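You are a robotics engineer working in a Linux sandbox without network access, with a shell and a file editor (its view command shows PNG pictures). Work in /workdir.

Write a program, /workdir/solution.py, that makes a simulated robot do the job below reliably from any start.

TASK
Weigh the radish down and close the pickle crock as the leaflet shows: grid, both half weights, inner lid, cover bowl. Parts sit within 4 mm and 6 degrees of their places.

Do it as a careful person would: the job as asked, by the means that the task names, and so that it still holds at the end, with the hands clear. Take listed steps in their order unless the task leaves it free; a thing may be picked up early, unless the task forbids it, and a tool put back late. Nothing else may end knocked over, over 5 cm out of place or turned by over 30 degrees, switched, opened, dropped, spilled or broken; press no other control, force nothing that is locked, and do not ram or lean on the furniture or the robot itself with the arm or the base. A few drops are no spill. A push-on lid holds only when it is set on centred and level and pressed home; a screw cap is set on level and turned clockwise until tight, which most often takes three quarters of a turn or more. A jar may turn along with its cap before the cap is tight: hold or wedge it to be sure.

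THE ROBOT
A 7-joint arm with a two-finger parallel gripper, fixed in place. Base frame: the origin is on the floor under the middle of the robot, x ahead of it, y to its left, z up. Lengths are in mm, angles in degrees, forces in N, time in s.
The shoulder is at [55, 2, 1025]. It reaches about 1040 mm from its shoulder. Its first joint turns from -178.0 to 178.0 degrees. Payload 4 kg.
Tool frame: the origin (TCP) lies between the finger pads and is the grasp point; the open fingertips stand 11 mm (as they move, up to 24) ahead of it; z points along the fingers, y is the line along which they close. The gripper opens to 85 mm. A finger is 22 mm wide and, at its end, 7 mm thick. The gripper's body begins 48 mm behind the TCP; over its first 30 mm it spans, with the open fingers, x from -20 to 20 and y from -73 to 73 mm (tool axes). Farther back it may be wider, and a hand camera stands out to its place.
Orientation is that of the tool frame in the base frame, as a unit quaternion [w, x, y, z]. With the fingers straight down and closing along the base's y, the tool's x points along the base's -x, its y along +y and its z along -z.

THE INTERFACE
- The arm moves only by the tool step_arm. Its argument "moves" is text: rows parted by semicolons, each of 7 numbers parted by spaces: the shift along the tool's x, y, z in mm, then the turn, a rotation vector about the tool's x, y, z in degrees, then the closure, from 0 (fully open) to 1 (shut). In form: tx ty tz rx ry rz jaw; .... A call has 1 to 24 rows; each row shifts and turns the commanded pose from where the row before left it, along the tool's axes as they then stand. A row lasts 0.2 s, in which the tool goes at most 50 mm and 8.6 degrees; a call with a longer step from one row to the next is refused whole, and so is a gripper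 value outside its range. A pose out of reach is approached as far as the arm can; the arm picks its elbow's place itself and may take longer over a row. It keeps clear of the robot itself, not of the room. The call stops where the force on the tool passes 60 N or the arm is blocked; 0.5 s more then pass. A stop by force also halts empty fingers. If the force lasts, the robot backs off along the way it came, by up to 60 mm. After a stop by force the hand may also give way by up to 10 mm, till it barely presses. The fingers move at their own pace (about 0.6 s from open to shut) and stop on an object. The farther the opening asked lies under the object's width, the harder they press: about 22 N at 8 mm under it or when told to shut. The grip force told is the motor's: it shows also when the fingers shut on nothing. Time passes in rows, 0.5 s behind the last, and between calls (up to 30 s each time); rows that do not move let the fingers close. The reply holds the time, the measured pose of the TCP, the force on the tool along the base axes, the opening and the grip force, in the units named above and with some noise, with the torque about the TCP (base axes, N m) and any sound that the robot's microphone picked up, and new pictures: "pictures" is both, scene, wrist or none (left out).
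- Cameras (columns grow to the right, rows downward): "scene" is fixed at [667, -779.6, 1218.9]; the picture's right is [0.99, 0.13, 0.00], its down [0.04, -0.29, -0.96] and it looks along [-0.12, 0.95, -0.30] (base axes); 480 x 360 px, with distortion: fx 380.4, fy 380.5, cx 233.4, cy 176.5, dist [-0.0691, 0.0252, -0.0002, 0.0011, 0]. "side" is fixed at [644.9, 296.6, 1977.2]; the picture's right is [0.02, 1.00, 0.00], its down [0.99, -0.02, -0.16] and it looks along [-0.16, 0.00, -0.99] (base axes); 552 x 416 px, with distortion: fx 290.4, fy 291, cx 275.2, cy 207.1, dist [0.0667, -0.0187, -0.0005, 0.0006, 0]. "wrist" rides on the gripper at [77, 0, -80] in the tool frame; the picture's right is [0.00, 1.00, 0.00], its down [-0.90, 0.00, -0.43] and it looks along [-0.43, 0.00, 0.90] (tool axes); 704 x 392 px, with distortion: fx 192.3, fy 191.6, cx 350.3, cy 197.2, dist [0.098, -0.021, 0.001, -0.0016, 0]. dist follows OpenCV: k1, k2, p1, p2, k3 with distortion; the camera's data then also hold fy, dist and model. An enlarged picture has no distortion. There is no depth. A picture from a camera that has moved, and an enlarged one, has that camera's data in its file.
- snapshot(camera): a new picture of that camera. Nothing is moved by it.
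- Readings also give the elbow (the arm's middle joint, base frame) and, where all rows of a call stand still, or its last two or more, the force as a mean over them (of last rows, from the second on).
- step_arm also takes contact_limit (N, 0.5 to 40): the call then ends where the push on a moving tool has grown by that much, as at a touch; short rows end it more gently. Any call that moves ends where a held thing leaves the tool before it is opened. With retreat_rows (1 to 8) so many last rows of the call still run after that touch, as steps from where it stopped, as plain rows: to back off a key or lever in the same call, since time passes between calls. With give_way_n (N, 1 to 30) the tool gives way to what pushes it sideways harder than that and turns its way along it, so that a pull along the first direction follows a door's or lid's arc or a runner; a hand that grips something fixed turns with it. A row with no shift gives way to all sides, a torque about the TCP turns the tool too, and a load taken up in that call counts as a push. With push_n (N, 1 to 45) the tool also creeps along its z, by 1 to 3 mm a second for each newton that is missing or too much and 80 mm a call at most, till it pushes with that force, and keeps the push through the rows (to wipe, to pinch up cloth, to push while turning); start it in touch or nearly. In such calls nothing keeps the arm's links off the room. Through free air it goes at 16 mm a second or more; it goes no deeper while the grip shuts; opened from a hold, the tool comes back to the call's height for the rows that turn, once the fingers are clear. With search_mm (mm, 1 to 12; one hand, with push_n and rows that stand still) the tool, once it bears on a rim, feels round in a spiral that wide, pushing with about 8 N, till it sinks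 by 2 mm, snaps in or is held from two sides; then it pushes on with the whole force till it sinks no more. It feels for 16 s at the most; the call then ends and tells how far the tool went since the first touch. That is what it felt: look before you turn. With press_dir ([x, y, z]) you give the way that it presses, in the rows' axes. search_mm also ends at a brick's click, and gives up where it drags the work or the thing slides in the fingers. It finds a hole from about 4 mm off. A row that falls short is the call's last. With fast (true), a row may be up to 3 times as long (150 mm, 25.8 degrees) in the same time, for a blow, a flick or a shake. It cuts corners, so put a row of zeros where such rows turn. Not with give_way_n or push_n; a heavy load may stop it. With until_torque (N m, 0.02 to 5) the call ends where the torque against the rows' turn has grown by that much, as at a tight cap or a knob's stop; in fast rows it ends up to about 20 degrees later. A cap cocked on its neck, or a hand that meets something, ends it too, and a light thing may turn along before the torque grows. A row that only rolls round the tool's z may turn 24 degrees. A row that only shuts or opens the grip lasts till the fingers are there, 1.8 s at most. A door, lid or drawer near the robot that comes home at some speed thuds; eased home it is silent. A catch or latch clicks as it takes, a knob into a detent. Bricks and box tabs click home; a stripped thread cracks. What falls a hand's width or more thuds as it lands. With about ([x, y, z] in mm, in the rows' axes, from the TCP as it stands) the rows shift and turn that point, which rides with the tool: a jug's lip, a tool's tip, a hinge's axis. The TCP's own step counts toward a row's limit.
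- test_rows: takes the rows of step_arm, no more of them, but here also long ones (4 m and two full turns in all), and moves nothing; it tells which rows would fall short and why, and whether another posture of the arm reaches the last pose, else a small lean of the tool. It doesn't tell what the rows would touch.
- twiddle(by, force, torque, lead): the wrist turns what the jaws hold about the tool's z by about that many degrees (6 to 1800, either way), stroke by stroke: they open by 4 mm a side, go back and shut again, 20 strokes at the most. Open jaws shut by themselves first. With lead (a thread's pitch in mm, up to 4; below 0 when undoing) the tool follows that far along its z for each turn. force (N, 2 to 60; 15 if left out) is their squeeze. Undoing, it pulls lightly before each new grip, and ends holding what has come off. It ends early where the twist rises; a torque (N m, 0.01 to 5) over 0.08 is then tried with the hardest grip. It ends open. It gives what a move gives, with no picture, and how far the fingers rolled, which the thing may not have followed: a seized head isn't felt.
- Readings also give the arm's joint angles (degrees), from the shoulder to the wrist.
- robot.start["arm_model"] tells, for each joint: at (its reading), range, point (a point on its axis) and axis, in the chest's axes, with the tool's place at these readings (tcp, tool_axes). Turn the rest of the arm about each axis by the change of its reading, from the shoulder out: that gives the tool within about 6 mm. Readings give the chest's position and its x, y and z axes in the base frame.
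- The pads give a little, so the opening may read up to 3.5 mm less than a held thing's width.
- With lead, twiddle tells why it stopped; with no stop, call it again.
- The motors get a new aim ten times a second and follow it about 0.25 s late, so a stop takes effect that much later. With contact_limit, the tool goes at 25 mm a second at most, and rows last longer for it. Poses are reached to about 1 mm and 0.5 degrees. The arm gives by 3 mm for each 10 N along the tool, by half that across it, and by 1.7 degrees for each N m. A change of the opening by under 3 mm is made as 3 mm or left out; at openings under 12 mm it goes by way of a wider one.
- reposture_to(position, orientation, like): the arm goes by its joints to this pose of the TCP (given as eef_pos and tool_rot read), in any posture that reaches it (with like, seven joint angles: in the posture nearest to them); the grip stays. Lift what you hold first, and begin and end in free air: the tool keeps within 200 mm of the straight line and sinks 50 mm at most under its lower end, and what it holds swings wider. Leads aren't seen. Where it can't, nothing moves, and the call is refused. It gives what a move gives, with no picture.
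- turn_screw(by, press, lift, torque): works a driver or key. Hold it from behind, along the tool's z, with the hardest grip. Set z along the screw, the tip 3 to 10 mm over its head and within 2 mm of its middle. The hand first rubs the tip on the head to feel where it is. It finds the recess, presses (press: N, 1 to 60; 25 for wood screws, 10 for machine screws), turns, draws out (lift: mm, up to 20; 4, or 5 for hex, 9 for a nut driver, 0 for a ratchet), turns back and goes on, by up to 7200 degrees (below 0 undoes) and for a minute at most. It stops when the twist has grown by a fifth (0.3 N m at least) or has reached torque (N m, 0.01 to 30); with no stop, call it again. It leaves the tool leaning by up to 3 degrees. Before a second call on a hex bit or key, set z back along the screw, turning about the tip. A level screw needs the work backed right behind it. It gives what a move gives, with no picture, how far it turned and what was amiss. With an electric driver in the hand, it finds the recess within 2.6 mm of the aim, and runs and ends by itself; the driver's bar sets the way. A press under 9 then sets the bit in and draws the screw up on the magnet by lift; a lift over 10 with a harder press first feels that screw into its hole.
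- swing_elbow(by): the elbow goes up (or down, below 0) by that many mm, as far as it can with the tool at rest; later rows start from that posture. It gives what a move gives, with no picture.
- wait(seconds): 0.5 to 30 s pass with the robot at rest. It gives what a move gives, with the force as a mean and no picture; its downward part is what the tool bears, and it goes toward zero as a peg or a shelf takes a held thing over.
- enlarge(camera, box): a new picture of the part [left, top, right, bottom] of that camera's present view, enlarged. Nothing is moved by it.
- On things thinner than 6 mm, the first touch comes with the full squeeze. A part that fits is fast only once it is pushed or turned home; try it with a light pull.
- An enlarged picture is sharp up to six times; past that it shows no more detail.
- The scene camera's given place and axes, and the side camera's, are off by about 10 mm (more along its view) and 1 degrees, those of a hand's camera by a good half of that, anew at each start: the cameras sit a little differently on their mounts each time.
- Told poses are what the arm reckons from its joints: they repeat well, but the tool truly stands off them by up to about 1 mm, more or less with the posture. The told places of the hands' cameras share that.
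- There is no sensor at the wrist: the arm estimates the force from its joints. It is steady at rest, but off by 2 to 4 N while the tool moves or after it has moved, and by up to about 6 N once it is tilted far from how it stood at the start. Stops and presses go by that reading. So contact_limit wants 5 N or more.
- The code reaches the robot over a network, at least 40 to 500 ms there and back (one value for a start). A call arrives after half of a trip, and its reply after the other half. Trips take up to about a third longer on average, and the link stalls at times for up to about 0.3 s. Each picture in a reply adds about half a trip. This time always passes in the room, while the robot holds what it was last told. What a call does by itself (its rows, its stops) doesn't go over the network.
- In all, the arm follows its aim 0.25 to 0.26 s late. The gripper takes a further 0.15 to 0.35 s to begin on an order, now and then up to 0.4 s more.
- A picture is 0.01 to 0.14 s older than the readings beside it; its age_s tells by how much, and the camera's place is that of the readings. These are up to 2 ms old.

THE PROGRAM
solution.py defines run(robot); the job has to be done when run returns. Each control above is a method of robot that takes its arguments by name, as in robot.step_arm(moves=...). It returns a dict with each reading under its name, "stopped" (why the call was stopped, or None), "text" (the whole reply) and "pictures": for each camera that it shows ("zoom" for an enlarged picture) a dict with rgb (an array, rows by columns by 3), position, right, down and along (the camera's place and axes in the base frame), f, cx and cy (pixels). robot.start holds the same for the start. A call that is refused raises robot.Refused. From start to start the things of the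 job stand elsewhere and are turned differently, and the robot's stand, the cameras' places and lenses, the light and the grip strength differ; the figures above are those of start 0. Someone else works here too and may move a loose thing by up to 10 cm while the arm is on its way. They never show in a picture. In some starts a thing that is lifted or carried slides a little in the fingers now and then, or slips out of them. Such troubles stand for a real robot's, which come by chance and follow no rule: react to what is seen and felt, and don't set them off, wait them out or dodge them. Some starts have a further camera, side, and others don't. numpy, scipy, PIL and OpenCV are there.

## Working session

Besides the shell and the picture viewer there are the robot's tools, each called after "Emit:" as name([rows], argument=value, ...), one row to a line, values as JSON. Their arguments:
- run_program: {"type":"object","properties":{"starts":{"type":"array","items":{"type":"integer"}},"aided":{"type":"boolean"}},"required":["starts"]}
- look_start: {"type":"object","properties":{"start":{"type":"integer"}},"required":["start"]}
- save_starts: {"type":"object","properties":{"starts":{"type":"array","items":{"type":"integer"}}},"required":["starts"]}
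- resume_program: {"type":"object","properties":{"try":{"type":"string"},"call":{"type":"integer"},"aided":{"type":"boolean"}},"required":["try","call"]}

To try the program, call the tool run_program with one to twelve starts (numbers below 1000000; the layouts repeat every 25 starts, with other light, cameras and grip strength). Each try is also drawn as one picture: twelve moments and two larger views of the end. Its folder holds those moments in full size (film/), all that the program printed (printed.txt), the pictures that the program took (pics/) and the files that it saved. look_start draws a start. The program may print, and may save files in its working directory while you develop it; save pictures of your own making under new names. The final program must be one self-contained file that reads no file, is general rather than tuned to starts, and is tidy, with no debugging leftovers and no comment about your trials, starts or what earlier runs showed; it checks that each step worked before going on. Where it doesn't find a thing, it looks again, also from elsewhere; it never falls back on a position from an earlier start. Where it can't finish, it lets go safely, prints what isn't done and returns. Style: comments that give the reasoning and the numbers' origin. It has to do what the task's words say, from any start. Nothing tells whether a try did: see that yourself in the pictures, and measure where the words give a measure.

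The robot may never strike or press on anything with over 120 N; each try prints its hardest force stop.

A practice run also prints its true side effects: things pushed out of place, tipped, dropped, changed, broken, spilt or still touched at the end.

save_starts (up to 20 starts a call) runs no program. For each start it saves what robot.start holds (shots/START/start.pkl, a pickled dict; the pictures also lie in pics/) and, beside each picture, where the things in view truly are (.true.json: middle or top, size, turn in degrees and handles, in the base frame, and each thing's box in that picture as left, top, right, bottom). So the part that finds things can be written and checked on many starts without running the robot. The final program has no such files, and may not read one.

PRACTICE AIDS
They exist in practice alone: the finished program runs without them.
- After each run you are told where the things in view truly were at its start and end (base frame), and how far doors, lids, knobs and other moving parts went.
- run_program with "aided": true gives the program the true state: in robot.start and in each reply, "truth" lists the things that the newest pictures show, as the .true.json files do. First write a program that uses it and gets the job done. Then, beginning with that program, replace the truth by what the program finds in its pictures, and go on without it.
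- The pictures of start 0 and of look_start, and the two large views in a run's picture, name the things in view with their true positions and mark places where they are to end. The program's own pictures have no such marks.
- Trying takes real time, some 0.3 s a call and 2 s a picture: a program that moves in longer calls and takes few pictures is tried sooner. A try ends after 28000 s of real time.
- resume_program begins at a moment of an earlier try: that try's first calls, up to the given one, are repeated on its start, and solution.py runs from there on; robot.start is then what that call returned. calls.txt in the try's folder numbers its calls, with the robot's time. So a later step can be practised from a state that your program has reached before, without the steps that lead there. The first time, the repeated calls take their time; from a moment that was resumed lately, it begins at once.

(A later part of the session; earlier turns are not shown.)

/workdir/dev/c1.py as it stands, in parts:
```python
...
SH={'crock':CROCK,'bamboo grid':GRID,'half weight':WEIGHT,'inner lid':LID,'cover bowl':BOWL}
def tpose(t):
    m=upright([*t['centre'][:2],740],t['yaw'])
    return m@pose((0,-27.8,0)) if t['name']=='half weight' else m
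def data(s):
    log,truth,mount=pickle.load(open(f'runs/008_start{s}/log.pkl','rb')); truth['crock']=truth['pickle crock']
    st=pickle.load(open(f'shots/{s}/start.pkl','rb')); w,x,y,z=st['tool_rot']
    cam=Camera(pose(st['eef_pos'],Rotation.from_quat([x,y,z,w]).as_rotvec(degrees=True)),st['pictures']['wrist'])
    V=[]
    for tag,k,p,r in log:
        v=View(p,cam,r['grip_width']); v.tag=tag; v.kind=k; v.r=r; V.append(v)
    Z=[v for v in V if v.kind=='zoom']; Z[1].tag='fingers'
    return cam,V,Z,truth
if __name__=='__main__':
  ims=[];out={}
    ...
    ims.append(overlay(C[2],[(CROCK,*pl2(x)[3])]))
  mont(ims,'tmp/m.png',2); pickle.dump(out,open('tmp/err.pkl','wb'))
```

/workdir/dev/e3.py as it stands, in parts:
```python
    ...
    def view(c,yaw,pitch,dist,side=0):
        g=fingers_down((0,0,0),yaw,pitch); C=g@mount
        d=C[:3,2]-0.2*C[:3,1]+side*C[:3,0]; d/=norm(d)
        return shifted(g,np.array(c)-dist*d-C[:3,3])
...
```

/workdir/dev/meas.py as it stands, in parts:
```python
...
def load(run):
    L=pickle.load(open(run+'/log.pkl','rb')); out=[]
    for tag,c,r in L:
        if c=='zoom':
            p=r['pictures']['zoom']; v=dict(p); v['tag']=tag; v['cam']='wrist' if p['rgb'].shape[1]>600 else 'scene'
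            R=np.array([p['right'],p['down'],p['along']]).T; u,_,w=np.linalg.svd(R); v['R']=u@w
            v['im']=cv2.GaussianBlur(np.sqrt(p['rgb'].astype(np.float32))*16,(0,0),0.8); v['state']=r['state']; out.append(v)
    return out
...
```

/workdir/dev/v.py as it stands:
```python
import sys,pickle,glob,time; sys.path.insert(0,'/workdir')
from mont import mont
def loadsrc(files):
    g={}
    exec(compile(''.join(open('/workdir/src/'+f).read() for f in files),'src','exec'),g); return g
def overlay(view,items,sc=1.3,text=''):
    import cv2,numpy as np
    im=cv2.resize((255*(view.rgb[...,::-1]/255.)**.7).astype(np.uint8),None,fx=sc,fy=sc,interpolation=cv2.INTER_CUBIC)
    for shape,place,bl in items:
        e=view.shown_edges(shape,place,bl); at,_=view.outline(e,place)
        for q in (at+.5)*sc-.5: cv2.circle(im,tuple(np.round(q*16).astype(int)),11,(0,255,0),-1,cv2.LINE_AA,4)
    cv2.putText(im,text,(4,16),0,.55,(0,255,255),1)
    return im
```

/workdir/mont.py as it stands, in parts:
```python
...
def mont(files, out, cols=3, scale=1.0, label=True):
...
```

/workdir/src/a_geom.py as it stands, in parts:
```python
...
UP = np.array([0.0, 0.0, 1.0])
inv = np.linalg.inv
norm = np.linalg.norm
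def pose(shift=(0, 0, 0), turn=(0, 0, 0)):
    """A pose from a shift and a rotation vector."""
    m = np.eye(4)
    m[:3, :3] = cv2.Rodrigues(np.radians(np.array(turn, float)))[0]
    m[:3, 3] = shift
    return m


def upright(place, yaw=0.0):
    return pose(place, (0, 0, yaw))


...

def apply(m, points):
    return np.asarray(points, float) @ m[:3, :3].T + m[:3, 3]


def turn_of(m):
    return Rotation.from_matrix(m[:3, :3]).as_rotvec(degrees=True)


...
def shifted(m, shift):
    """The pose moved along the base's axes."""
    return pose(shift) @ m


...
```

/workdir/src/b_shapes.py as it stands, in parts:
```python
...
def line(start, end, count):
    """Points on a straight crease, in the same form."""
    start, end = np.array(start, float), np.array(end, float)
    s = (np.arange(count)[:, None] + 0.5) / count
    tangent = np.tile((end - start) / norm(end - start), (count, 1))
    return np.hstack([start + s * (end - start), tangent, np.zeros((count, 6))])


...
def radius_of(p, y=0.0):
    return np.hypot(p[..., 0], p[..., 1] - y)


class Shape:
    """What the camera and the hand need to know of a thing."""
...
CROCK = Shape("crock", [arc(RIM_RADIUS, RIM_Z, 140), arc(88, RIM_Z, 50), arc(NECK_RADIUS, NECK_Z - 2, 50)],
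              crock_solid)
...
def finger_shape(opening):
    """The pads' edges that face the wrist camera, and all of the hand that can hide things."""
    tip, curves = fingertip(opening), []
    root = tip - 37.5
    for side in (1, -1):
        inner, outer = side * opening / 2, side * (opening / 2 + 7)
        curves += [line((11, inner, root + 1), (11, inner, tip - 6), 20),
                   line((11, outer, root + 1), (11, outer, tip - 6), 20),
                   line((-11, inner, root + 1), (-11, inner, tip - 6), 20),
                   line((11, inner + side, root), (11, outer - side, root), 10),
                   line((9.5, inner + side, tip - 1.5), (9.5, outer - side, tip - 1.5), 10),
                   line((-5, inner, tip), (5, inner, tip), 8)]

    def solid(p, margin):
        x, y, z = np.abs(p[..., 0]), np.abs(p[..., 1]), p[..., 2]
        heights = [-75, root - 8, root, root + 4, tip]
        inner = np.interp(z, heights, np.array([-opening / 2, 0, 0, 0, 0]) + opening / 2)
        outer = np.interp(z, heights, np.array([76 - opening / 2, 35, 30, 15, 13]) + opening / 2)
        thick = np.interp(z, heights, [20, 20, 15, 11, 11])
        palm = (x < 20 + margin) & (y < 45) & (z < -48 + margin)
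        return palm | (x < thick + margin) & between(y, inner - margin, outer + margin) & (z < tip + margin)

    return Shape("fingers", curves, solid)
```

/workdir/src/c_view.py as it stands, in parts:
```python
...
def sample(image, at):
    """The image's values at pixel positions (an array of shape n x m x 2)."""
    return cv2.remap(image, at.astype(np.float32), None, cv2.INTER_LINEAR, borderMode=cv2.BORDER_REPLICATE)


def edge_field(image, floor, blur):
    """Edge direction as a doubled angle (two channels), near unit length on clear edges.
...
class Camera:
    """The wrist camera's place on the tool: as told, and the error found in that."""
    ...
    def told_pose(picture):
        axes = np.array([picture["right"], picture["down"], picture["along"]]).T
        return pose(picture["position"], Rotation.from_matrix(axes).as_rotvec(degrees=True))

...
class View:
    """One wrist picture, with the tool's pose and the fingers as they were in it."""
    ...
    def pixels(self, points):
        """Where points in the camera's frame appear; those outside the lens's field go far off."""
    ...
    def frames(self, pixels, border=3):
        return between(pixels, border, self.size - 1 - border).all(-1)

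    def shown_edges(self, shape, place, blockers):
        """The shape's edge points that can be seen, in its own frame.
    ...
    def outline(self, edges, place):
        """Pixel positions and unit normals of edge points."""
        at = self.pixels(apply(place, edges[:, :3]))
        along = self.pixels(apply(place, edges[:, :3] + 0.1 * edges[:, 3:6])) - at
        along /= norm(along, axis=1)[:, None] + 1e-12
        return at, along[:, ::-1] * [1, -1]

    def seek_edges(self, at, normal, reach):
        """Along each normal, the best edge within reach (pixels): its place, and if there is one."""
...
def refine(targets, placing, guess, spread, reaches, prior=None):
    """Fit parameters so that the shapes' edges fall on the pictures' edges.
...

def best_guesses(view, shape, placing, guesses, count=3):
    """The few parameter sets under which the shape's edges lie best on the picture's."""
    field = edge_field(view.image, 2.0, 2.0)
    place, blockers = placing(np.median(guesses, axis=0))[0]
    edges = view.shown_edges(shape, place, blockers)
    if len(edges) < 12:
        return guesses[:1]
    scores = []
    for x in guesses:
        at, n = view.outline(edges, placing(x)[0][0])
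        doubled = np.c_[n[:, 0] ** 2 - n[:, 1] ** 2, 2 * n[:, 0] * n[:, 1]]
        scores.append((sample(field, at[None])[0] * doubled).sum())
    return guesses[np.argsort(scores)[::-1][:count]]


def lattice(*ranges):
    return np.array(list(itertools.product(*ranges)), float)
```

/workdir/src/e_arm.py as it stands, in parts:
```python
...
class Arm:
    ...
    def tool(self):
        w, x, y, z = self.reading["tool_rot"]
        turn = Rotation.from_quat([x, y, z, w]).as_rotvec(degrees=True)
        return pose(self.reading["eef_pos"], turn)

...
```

View /workdir/tmp/m.png

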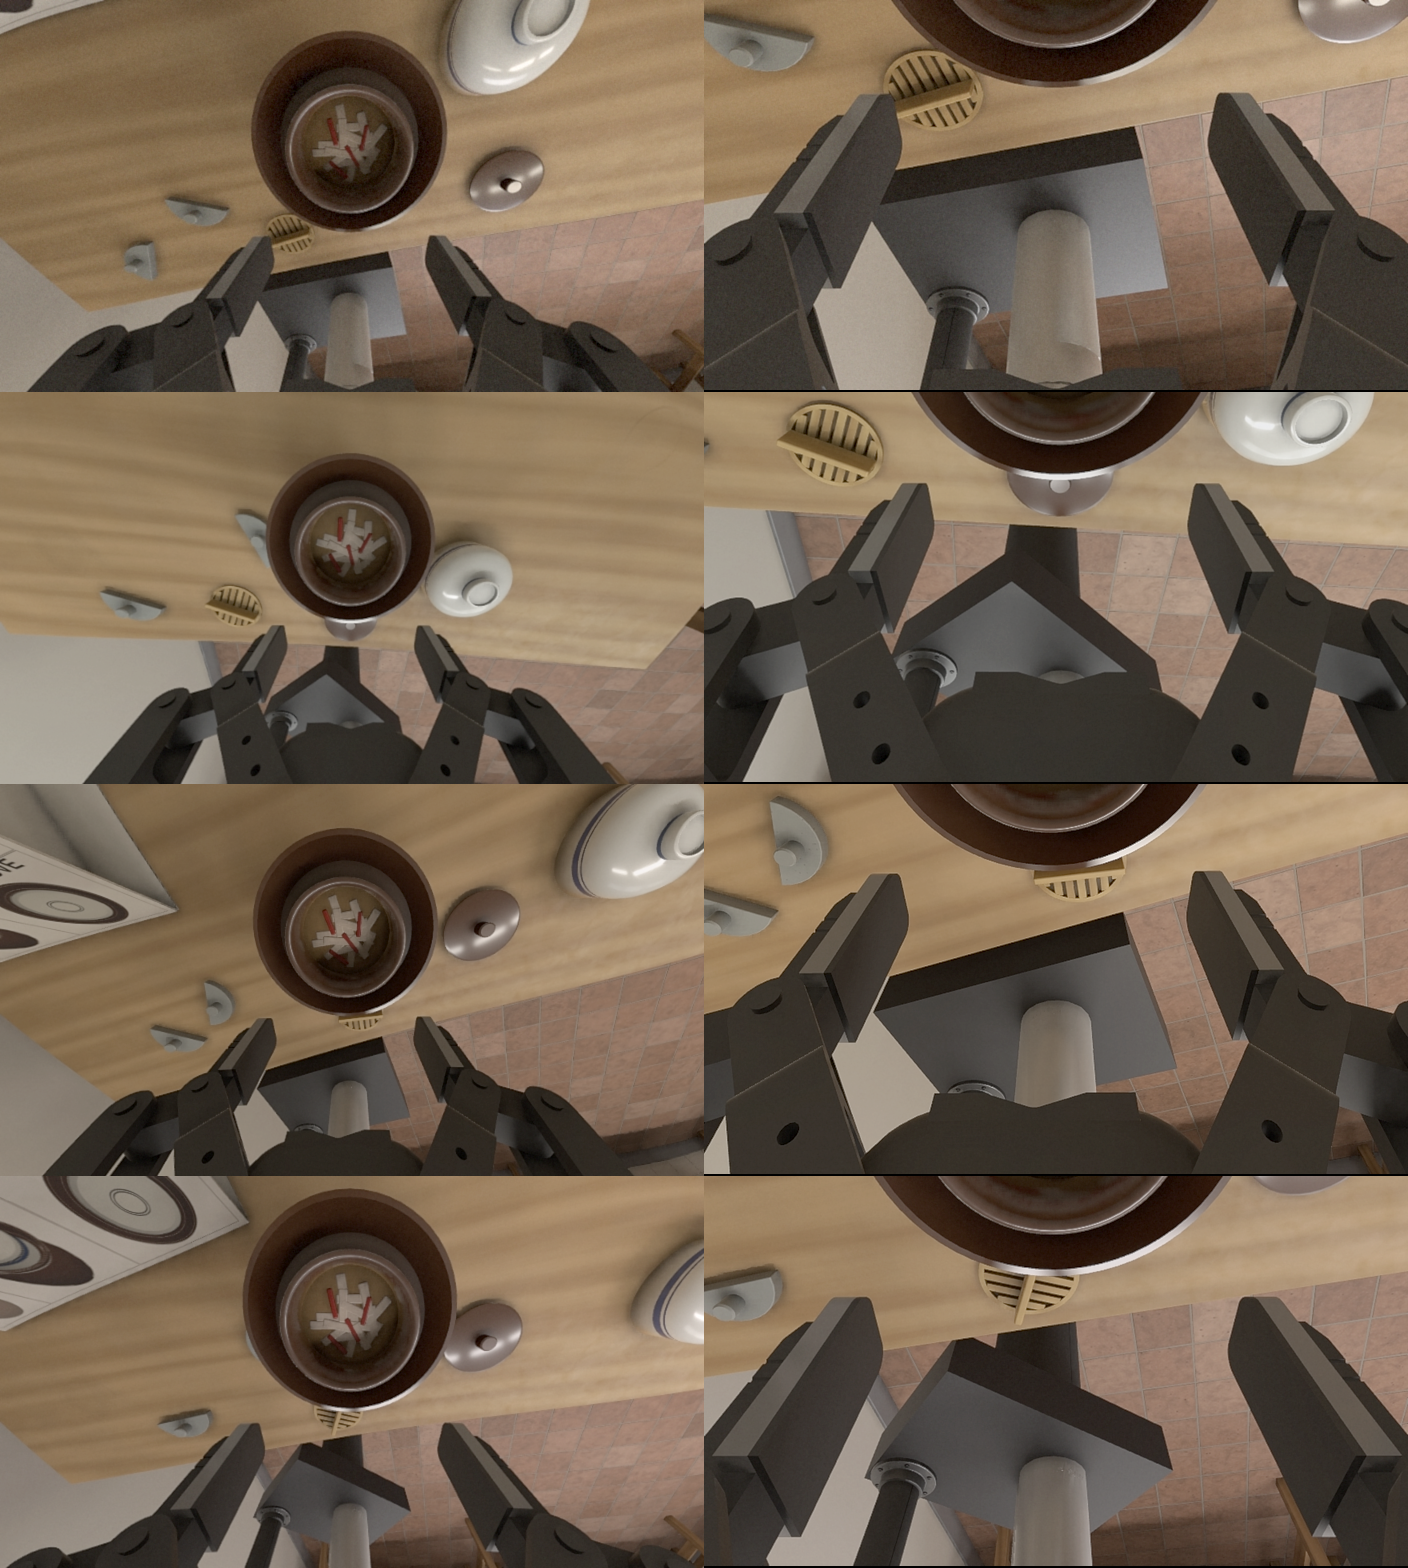

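```bash
cd /workdir; python3 - <<'E'
import re
s=open('src/c_view.py').read()
a=s.index('def best_guesses'); b=s.index('def lattice')
s=s[:a]+'''def best_guesses(view, shape, placing, guesses, count=3):
    """The few parameter sets under which the shape's edges lie best on the picture's."""
    field = edge_field(view.image, 2.0, 2.0)
    place, blockers = placing(np.median(guesses, axis=0))[0]
    edges = view.shown_edges(shape, place, blockers)
    if len(edges) < 12:
        return guesses[:1]
    at, n = view.outline(edges, np.array([placing(x)[0][0] for x in guesses]))
    doubled = np.dstack([n[..., 0] ** 2 - n[..., 1] ** 2, 2 * n[..., 0] * n[..., 1]])
    scores = ((sample(field, at) * doubled).sum(-1) * view.frames(at)).sum(-1)
    return guesses[np.argsort(scores)[::-1][:count]]


'''+s[b:]
s=s.replace('''        along /= norm(along, axis=1)[:, None] + 1e-12
        return at, along[:, ::-1] * [1, -1]''','''        along /= norm(along, axis=-1, keepdims=True) + 1e-12
        return at, along[..., ::-1] * [1, -1]''')
open('src/c_view.py','w').write(s)
s=open('src/a_geom.py').read()
s=s.replace('''def apply(m, points):
    return np.asarray(points, float) @ m[:3, :3].T + m[:3, 3]
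''','''def apply(m, points):
    """Points carried by a pose, or by each of a stack of poses."""
    shift = m[:3, 3] if m.ndim == 2 else m[:, None, :3, 3]
    return np.asarray(points, float) @ m[..., :3, :3].swapaxes(-1, -2) + shift
''')
open('src/a_geom.py','w').write(s)
E
cat > dev/c4.py <<'E'
from c1 import *
def data2(s):
    log,truth,mount=pickle.load(open(f'runs/008_start{s}/log.pkl','rb')); truth['crock']=truth['pickle crock']
    def T(r):
        w,x,y,z=r['tool_rot']; return pose(r['eef_pos'],Rotation.from_quat([x,y,z,w]).as_rotvec(degrees=True))
    ms=[inv(T(r))@Camera.told_pose(p) for tag,k,p,r in log if k=='wide']
    cam=Camera(T(log[0][3]),log[0][2]); cam.told_mount=pose(np.mean([m[:3,3] for m in ms],0),np.mean([turn_of(m) for m in ms],0))
    V=[]
    for tag,k,p,r in log:
        v=View(p,cam,r['grip_width']); v.tag=tag; v.kind=k; v.r=r; V.append(v)
    Z=[v for v in V if v.kind=='zoom']; Z[1].tag='fingers'
    return cam,V,Z,truth
if __name__=='__main__':
  ims=[];out={}
  for s in (12,3,8,20):
    cam,V,Z,truth=data2(s); F=Z[1]
    t0=time.time()
    pl=lambda x:[(inv(cam.mount(x)),[])]
    G=best_guesses(F,F.fingers,pl,lattice(range(-16,17,2),range(-16,17,2),range(-36,37,3),[0],[0],[0]))
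    R=[refine([(F,F.fingers)],pl,g,[6,6,15,.6,.6,.6],(2,1,.5,.4),prior=np.zeros(6)) for g in G]
    x,sh,h=max(R,key=lambda r:r[1][0]); print(s,x.round(2),sh,h,time.time()-t0); cam.error=x
    # scene only
    C=[v for v in Z if v.tag in SH]; names=list(SH)
    def pl2(x):
        m=cam.mount(x[:6]); return [(inv(v.tool@m)@shifted(tpose(truth[v.tag]),[*x[6+3*k:8+3*k],0])@upright((0,0,0),x[8+3*k]),[(v.fingers,inv(m))]+([(CROCK,inv(v.tool@m)@tpose(truth['crock']))] if k else [])) for v in C for k in [names.index(v.tag)]]
    x0=np.r_[x,np.zeros(15)]
    x,sh,h=refine([(v,SH[v.tag]) for v in C],pl2,x0,np.r_[6,6,15,.6,.6,.6,np.ones(15)*.1],(4,3,2,1,.6,.6),prior=x0*0)
    print('   ',x[:6].round(2),x[6:].round(1),sh.round(2)); cam.error=x[:6]; out[s]=x
    ims.append(overlay(F,[(F.fingers,*pl(x[:6])[0])]))
  mont(ims,'tmp/m.png',2); pickle.dump(out,open('tmp/err.pkl','wb'))
E
python3 dev/c4.py
```

```text
12 [ 0.43  2.42  6.03 -0.04  0.07  0.29] [0.74683544] [118] 0.45938968658447266
    [ 0.22  1.66  5.76 -0.23  0.2   0.15] [ 0.9  0.3  0.   0.5  0.8 -0.2  0.4  0.6 -0.   0.9 -0.1  0.   1.1  0.3
  0. ] [0.81 0.91 0.69 0.67 0.89 0.64 0.94 0.7  0.73 0.3  0.7  0.91 0.86 0.77
 0.57 0.62]
3 [ -0.14  -0.75 -19.97  -0.2   -0.1   -0.02] [0.73076923] [114] 0.430464506149292
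    [ 3.800e-01 -3.500e-01 -2.064e+01 -1.000e-02 -1.600e-01 -7.000e-02] [ 0.7 -0.2 -0.  -0.1  0.   0.1 -0.1  0.1 -0.2  0.3 -0.4  0.   0.4 -0.5
 -0. ] [0.81 0.91 0.91 0.88 1.   0.66 0.73 0.62 0.73 0.38 0.81 0.63 0.95 0.91
 0.66 0.63]
8 [ 4.32  2.36 -4.77  0.22 -0.31  0.53] [0.70063694] [110] 0.435208797454834
    [ 4.51  2.75 -5.4   0.44 -0.31  0.52] [ 0.4 -1.   0.   0.3 -0.7  0.1  0.1 -0.4 -0.1 -0.3 -1.6 -0.  -0.3 -0.7
  0. ] [0.84 0.92 0.5  0.76 0.89 0.9  1.   0.66 0.63 0.23 0.69 0.89 0.68 0.97
 0.69 0.65]
20 [-0.36 -0.59 19.69 -0.27  0.    0.05] [0.67088608] [106] 0.3771016597747803
    [-0.74 -0.93 19.7  -0.41  0.06  0.24] [-0.7  0.8  0.  -1.3  0.4 -0.1 -0.4 -0.3 -0.  -0.5  0.6 -0.  -0.1 -0.
  0. ] [0.84 0.62 0.51 0.39 0.71 0.68 1.   0.53 0.74 0.73 0.57 0.21 0.87 0.85
 0.92 0.63]
```

View /workdir/tmp/m.png

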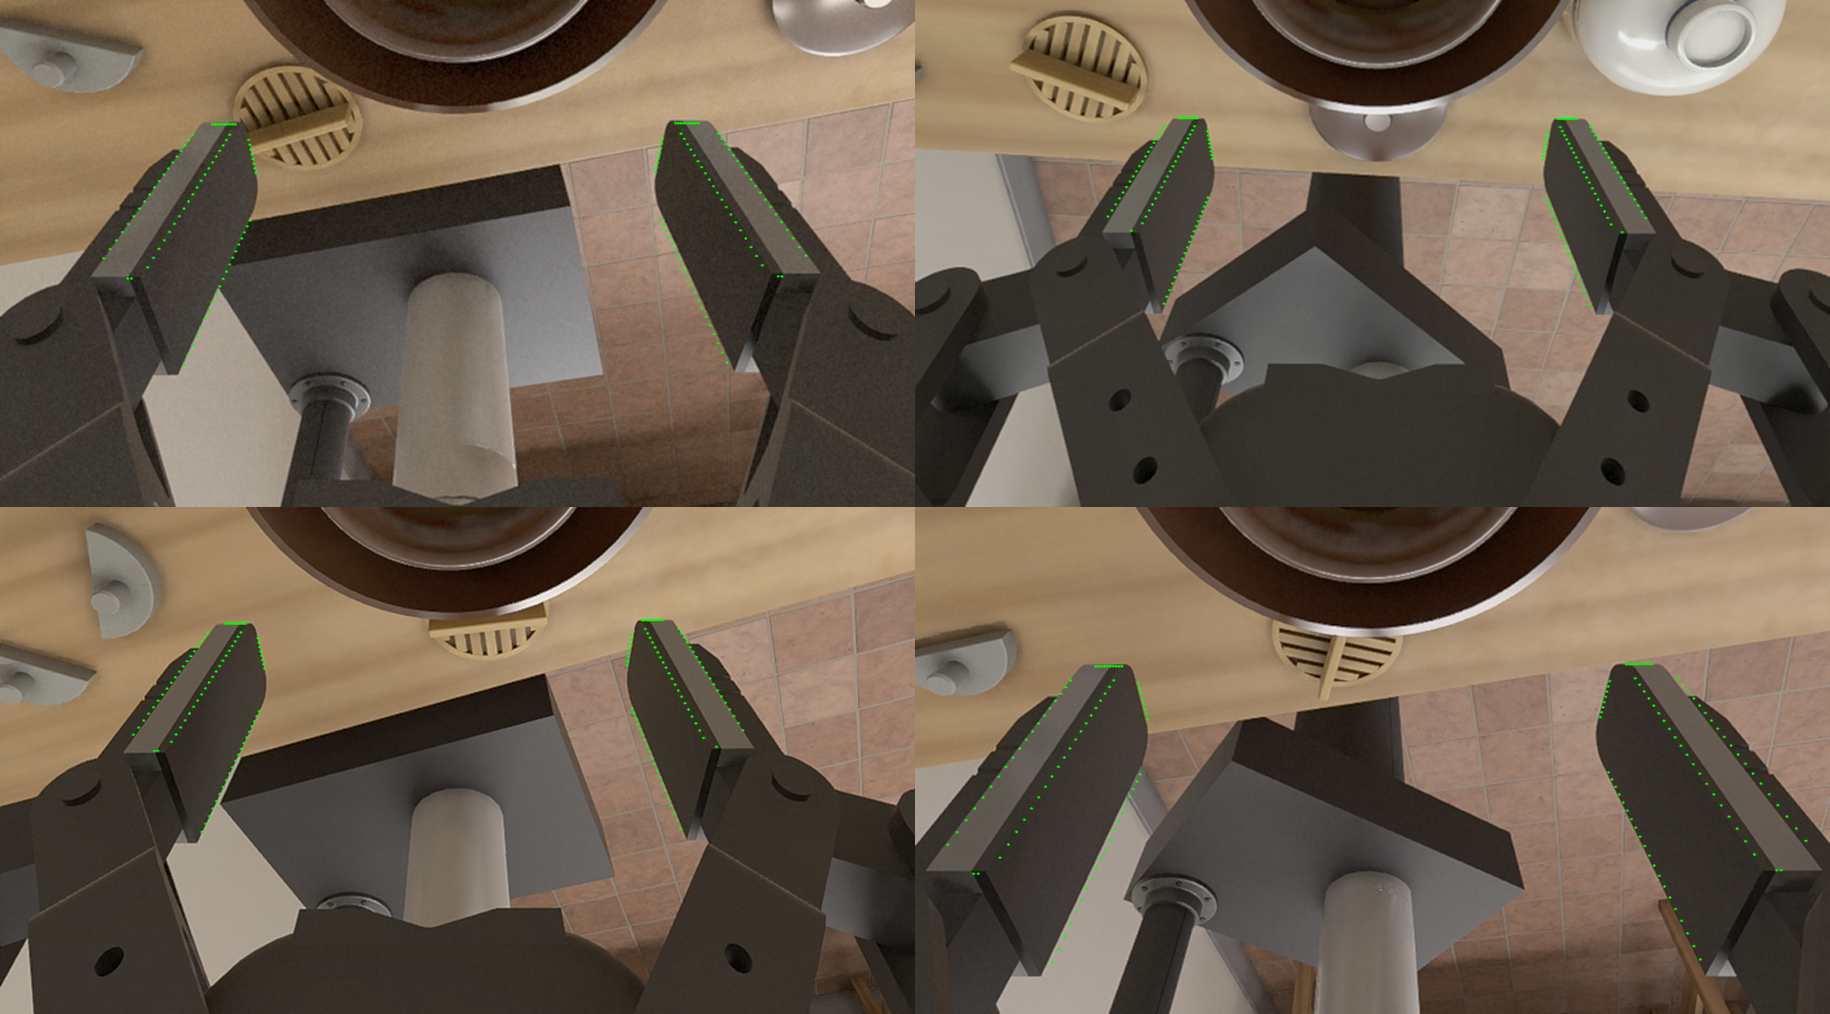

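```bash
cd /workdir; python3 - <<'E'
s=open('src/b_shapes.py').read()
a=s.index("        curves += [line((11, inner"); b=s.index("    def solid(p, margin):\n        x, y, z")
s=s[:a]+'''        backing = inner + 1.4 * side          # the pale metal shows behind the rubber
        curves += [line((11, backing, root + 1), (11, backing, tip - 6), 20),
                   line((11, outer, root + 1), (11, outer, tip - 6), 20),
                   line((-11, inner, root + 1), (-11, inner, tip - 6), 20),
                   line((11, backing + side / 2, root), (11, outer - side / 2, root), 10),
                   line((9.5, inner + side, tip - 1.5), (9.5, outer - side, tip - 1.5), 10),
                   line((-5, inner, tip), (5, inner, tip), 8)]

'''+s[b:]
s=s.replace('''        heights = [-75, root - 8, root, root + 4, tip]
        inner = np.interp(z, heights, np.array([-opening / 2, 0, 0, 0, 0]) + opening / 2)
        outer = np.interp(z, heights, np.array([76 - opening / 2, 35, 30, 15, 13]) + opening / 2)
        thick = np.interp(z, heights, [20, 20, 15, 11, 11])
''','''        heights = [-75, root - 20, root - 8, root + 4, tip]
        inner = np.interp(z, heights, np.array([-opening / 2, 0, 0, 0, 0]) + opening / 2)
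        outer = np.interp(z, heights, np.array([76 - opening / 2, 35, 30, 15, 13]) + opening / 2)
        thick = np.interp(z, heights, [20, 19, 11, 11, 11])
''')
open('src/b_shapes.py','w').write(s)
E
cat > dev/c5.py <<'E'
from c4 import *
np.set_printoptions(suppress=True,linewidth=160)
E=pickle.load(open('tmp/err.pkl','rb')); names=list(SH); items={n:[] for n in names+['fingers']}
for s in (12,3,8,20):
    cam,V,Z,truth=data2(s); x=E[s]; cam.error=x[:6]; m=cam.mount()
    for v in Z:
        if v.tag=='fingers': items['fingers'].append((v,v.fingers,inv(m),[])); continue
        k=names.index(v.tag); P=inv(v.eye)@shifted(tpose(truth[v.tag]),[*x[6+3*k:8+3*k],0])@upright((0,0,0),x[8+3*k])
        items[v.tag].append((v,SH[v.tag],P,[(v.fingers,inv(m))]+([(CROCK,inv(v.eye)@tpose(truth['crock']))] if k else [])))
def curvefit(L,ci,dirs,reach=1.5):
    A=[];b=[];tot=0
    for v,sh,P,bl in L:
        one=Shape('c',[sh.curves[ci]],sh.solid); e=v.shown_edges(one,P,bl); tot+=len(e)
        if len(e)<3: continue
        at,n=v.outline(e,P); sc=v.focal[0]/np.median(apply(P,e[:,:3])[:,2])
        f,g=v.seek_edges(at,n,max(1.5,reach*sc))
        J=np.array([((v.pixels(apply(P,e[:,:3]+d))-at)*n).sum(1)/sc for d in dirs(e)]).T
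        A.append(J[g]); b.append((((f-at)*n).sum(1)/sc)[g])
    if not A: return None
    A=np.vstack(A);b=np.concatenate(b)
    r=least_squares(lambda x:np.r_[A@x-b,0.3*x],np.zeros(A.shape[1]),loss='cauchy',f_scale=.25)
    return r.x.round(2),tot,round((np.abs(A@r.x-b)<.4).sum()/tot,2)
if __name__=='__main__':
  for n,L in items.items():
    print(n)
    for ci,c in enumerate(L[0][1].curves):
        if n=='fingers': dirs=lambda e:[np.array([0,0,1.])] if abs(e[0,5])<.5 else [np.array([0,np.sign(e[0,1]),0])]
        else: dirs=lambda e:[np.cross(e[:,3:6],UP),UP]
        print('  ',ci,c[0,:3].round(1),c[0,3:6].round(1),'r',radius_of(c[0,:3]).round(1),curvefit(L,ci,dirs))
  ims=[overlay(v,[(sh,P,bl)],1.2)[:,150:700] for n in names for v,sh,P,bl in items[n][1:9:2]]
  mont(ims,'tmp/m.png',4,0.9)
E
python3 dev/c5.py
```

```text
crock
   0 [ 92.    2.1 154. ] [-0.  1.  0.] r 92.0 (array([-0.18,  0.42]), 3087, np.float64(0.8))
   1 [ 87.8   5.5 154. ] [-0.1  1.   0. ] r 88.0 (array([-0.37,  0.6 ]), 1122, np.float64(0.84))
   2 [ 57.9   3.6 166. ] [-0.1  1.   0. ] r 58.0 (array([0.23, 1.12]), 1117, np.float64(0.74))
bamboo grid
   0 [50.4  2.3  5. ] [-0.  1.  0.] r 50.5 (array([ 0.09, -0.17]), 610, np.float64(0.95))
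   1 [45.5  2.   5. ] [-0.  1.  0.] r 45.5 (array([-0.03, -0.12]), 595, np.float64(0.91))
   2 [-41.2   4.   27. ] [1. 0. 0.] r 41.4 (array([ 0.15, -0.37]), 216, np.float64(0.89))
   3 [ 4.2 10.4  5. ] [0. 1. 0.] r 11.2 (array([-0.08, -0.74]), 84, np.float64(0.92))
   4 [ 7.2 10.3  5. ] [0. 1. 0.] r 12.6 (array([0.06, 1.17]), 84, np.float64(0.33))
   5 [15.6 10.1  5. ] [0. 1. 0.] r 18.6 (array([0.07, 1.02]), 84, np.float64(0.29))
   6 [18.6  9.9  5. ] [0. 1. 0.] r 21.1 (array([-0.05,  1.92]), 84, np.float64(0.44))
   7 [27.   9.4  5. ] [0. 1. 0.] r 28.6 (array([0.97, 1.45]), 81, np.float64(0.23))
   8 [30.   9.1  5. ] [0. 1. 0.] r 31.3 (array([ 0.18, -1.47]), 80, np.float64(0.44))
   9 [-41.2  -4.   27. ] [1. 0. 0.] r 41.4 (array([-0.2 , -0.25]), 216, np.float64(0.93))
   10 [-4.2 10.4  5. ] [0. 1. 0.] r 11.2 (array([-0.05, -0.79]), 84, np.float64(0.89))
   11 [-7.2 10.3  5. ] [0. 1. 0.] r 12.6 (array([0.05, 0.55]), 85, np.float64(0.32))
   12 [-15.6  10.1   5. ] [0. 1. 0.] r 18.6 (array([0.02, 0.57]), 84, np.float64(0.32))
   13 [-18.6   9.9   5. ] [0. 1. 0.] r 21.1 (array([0.05, 2.02]), 84, np.float64(0.49))
   14 [-27.    9.4   5. ] [0. 1. 0.] r 28.6 (array([0.23, 2.18]), 83, np.float64(0.27))
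   15 [-30.    9.1   5. ] [0. 1. 0.] r 31.3 (array([ 0.57, -0.7 ]), 81, np.float64(0.46))
half weight
   0 [49.7  8.  11.5] [-0.2  1.   0. ] r 50.3 (array([-0.1 ,  1.26]), 622, np.float64(0.67))
   1 [-47.    5.3  11.5] [1. 0. 0.] r 47.3 (array([-0.61,  1.37]), 453, np.float64(0.56))
   2 [49.5  9.   0. ] [-0.2  1.   0. ] r 50.3 (array([-0.07, -0.11]), 142, np.float64(0.75))
   3 [-46.1   5.3   0. ] [1. 0. 0.] r 46.4 (array([-0.32, -0.7 ]), 133, np.float64(0.65))
   4 [ 8.9 26.2 32. ] [-0.1  1.   0. ] r 27.7 (array([ 0.07, -0.23]), 232, np.float64(0.55))
inner lid
   0 [58.   1.7 10. ] [-0.  1.  0.] r 58.0 (array([-0.02,  0.35]), 1047, np.float64(0.9))
   1 [ 9.9  1.6 30. ] [-0.2  1.   0. ] r 10.0 (array([-0.  , -0.08]), 200, np.float64(0.92))
   2 [11.9  1.9 28. ] [-0.2  1.   0. ] r 12.0 (array([ 0.03, -0.29]), 200, np.float64(0.92))
cover bowl
   0 [67.   1.9 44. ] [-0.  1.  0.] r 67.0 (array([-0.24,  0.42]), 346, np.float64(0.92))
   1 [64.5  1.8 53. ] [-0.  1.  0.] r 64.5 (array([ 1.19, -3.81]), 385, np.float64(0.86))
   2 [57.   1.6 62. ] [-0.  1.  0.] r 57.0 (array([ 0.08, -0.25]), 52, np.float64(0.98))
   3 [42.   1.2 70. ] [-0.  1.  0.] r 42.0 None
   4 [66.9  3.   0. ] [-0.  1.  0.] r 67.0 (array([0.06, 0.75]), 126, np.float64(0.89))
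   5 [19.9  2.1 88. ] [-0.1  1.   0. ] r 20.0 (array([-0.08, -0.2 ]), 270, np.float64(0.9))
   6 [23.9  2.5 86.5] [-0.1  1.   0. ] r 24.0 (array([-0.3 ,  0.51]), 270, np.float64(0.8))
fingers
   0 [ 11.   44.  -24.9] [0. 0. 1.] r 45.4 (array([0.59]), 80, np.float64(0.75))
   1 [ 11.   49.6 -24.9] [0. 0. 1.] r 50.9 (array([0.13]), 80, np.float64(0.75))
   2 [-11.   42.6 -24.9] [0. 0. 1.] r 44.0 (array([0.48]), 80, np.float64(0.75))
   3 [ 11.   44.8 -26.6] [0. 1. 0.] r 46.1 (array([-0.19]), 40, np.float64(0.75))
   4 [ 9.5 43.9  9.4] [0. 1. 0.] r 44.9 (array([0.01]), 40, np.float64(0.75))
   5 [-4.4 42.6 10.9] [1. 0. 0.] r 42.9 (array([-0.7]), 32, np.float64(0.75))
   6 [ 11.  -44.  -24.9] [0. 0. 1.] r 45.4 (array([0.23]), 80, np.float64(0.78))
   7 [ 11.  -49.6 -24.9] [0. 0. 1.] r 50.9 (array([-0.27]), 80, np.float64(0.81))
   8 [-11.  -42.6 -24.9] [0. 0. 1.] r 44.0 (array([0.]), 80, np.float64(0.72))
   9 [ 11.  -44.8 -26.6] [ 0. -1.  0.] r 46.1 (array([0.17]), 40, np.float64(0.5))
   10 [  9.5 -43.9   9.4] [ 0. -1.  0.] r 44.9 (array([0.15]), 40, np.float64(1.0))
   11 [ -4.4 -42.6  10.9] [1. 0. 0.] r 42.9 (array([-0.13]), 32, np.float64(1.0))
```

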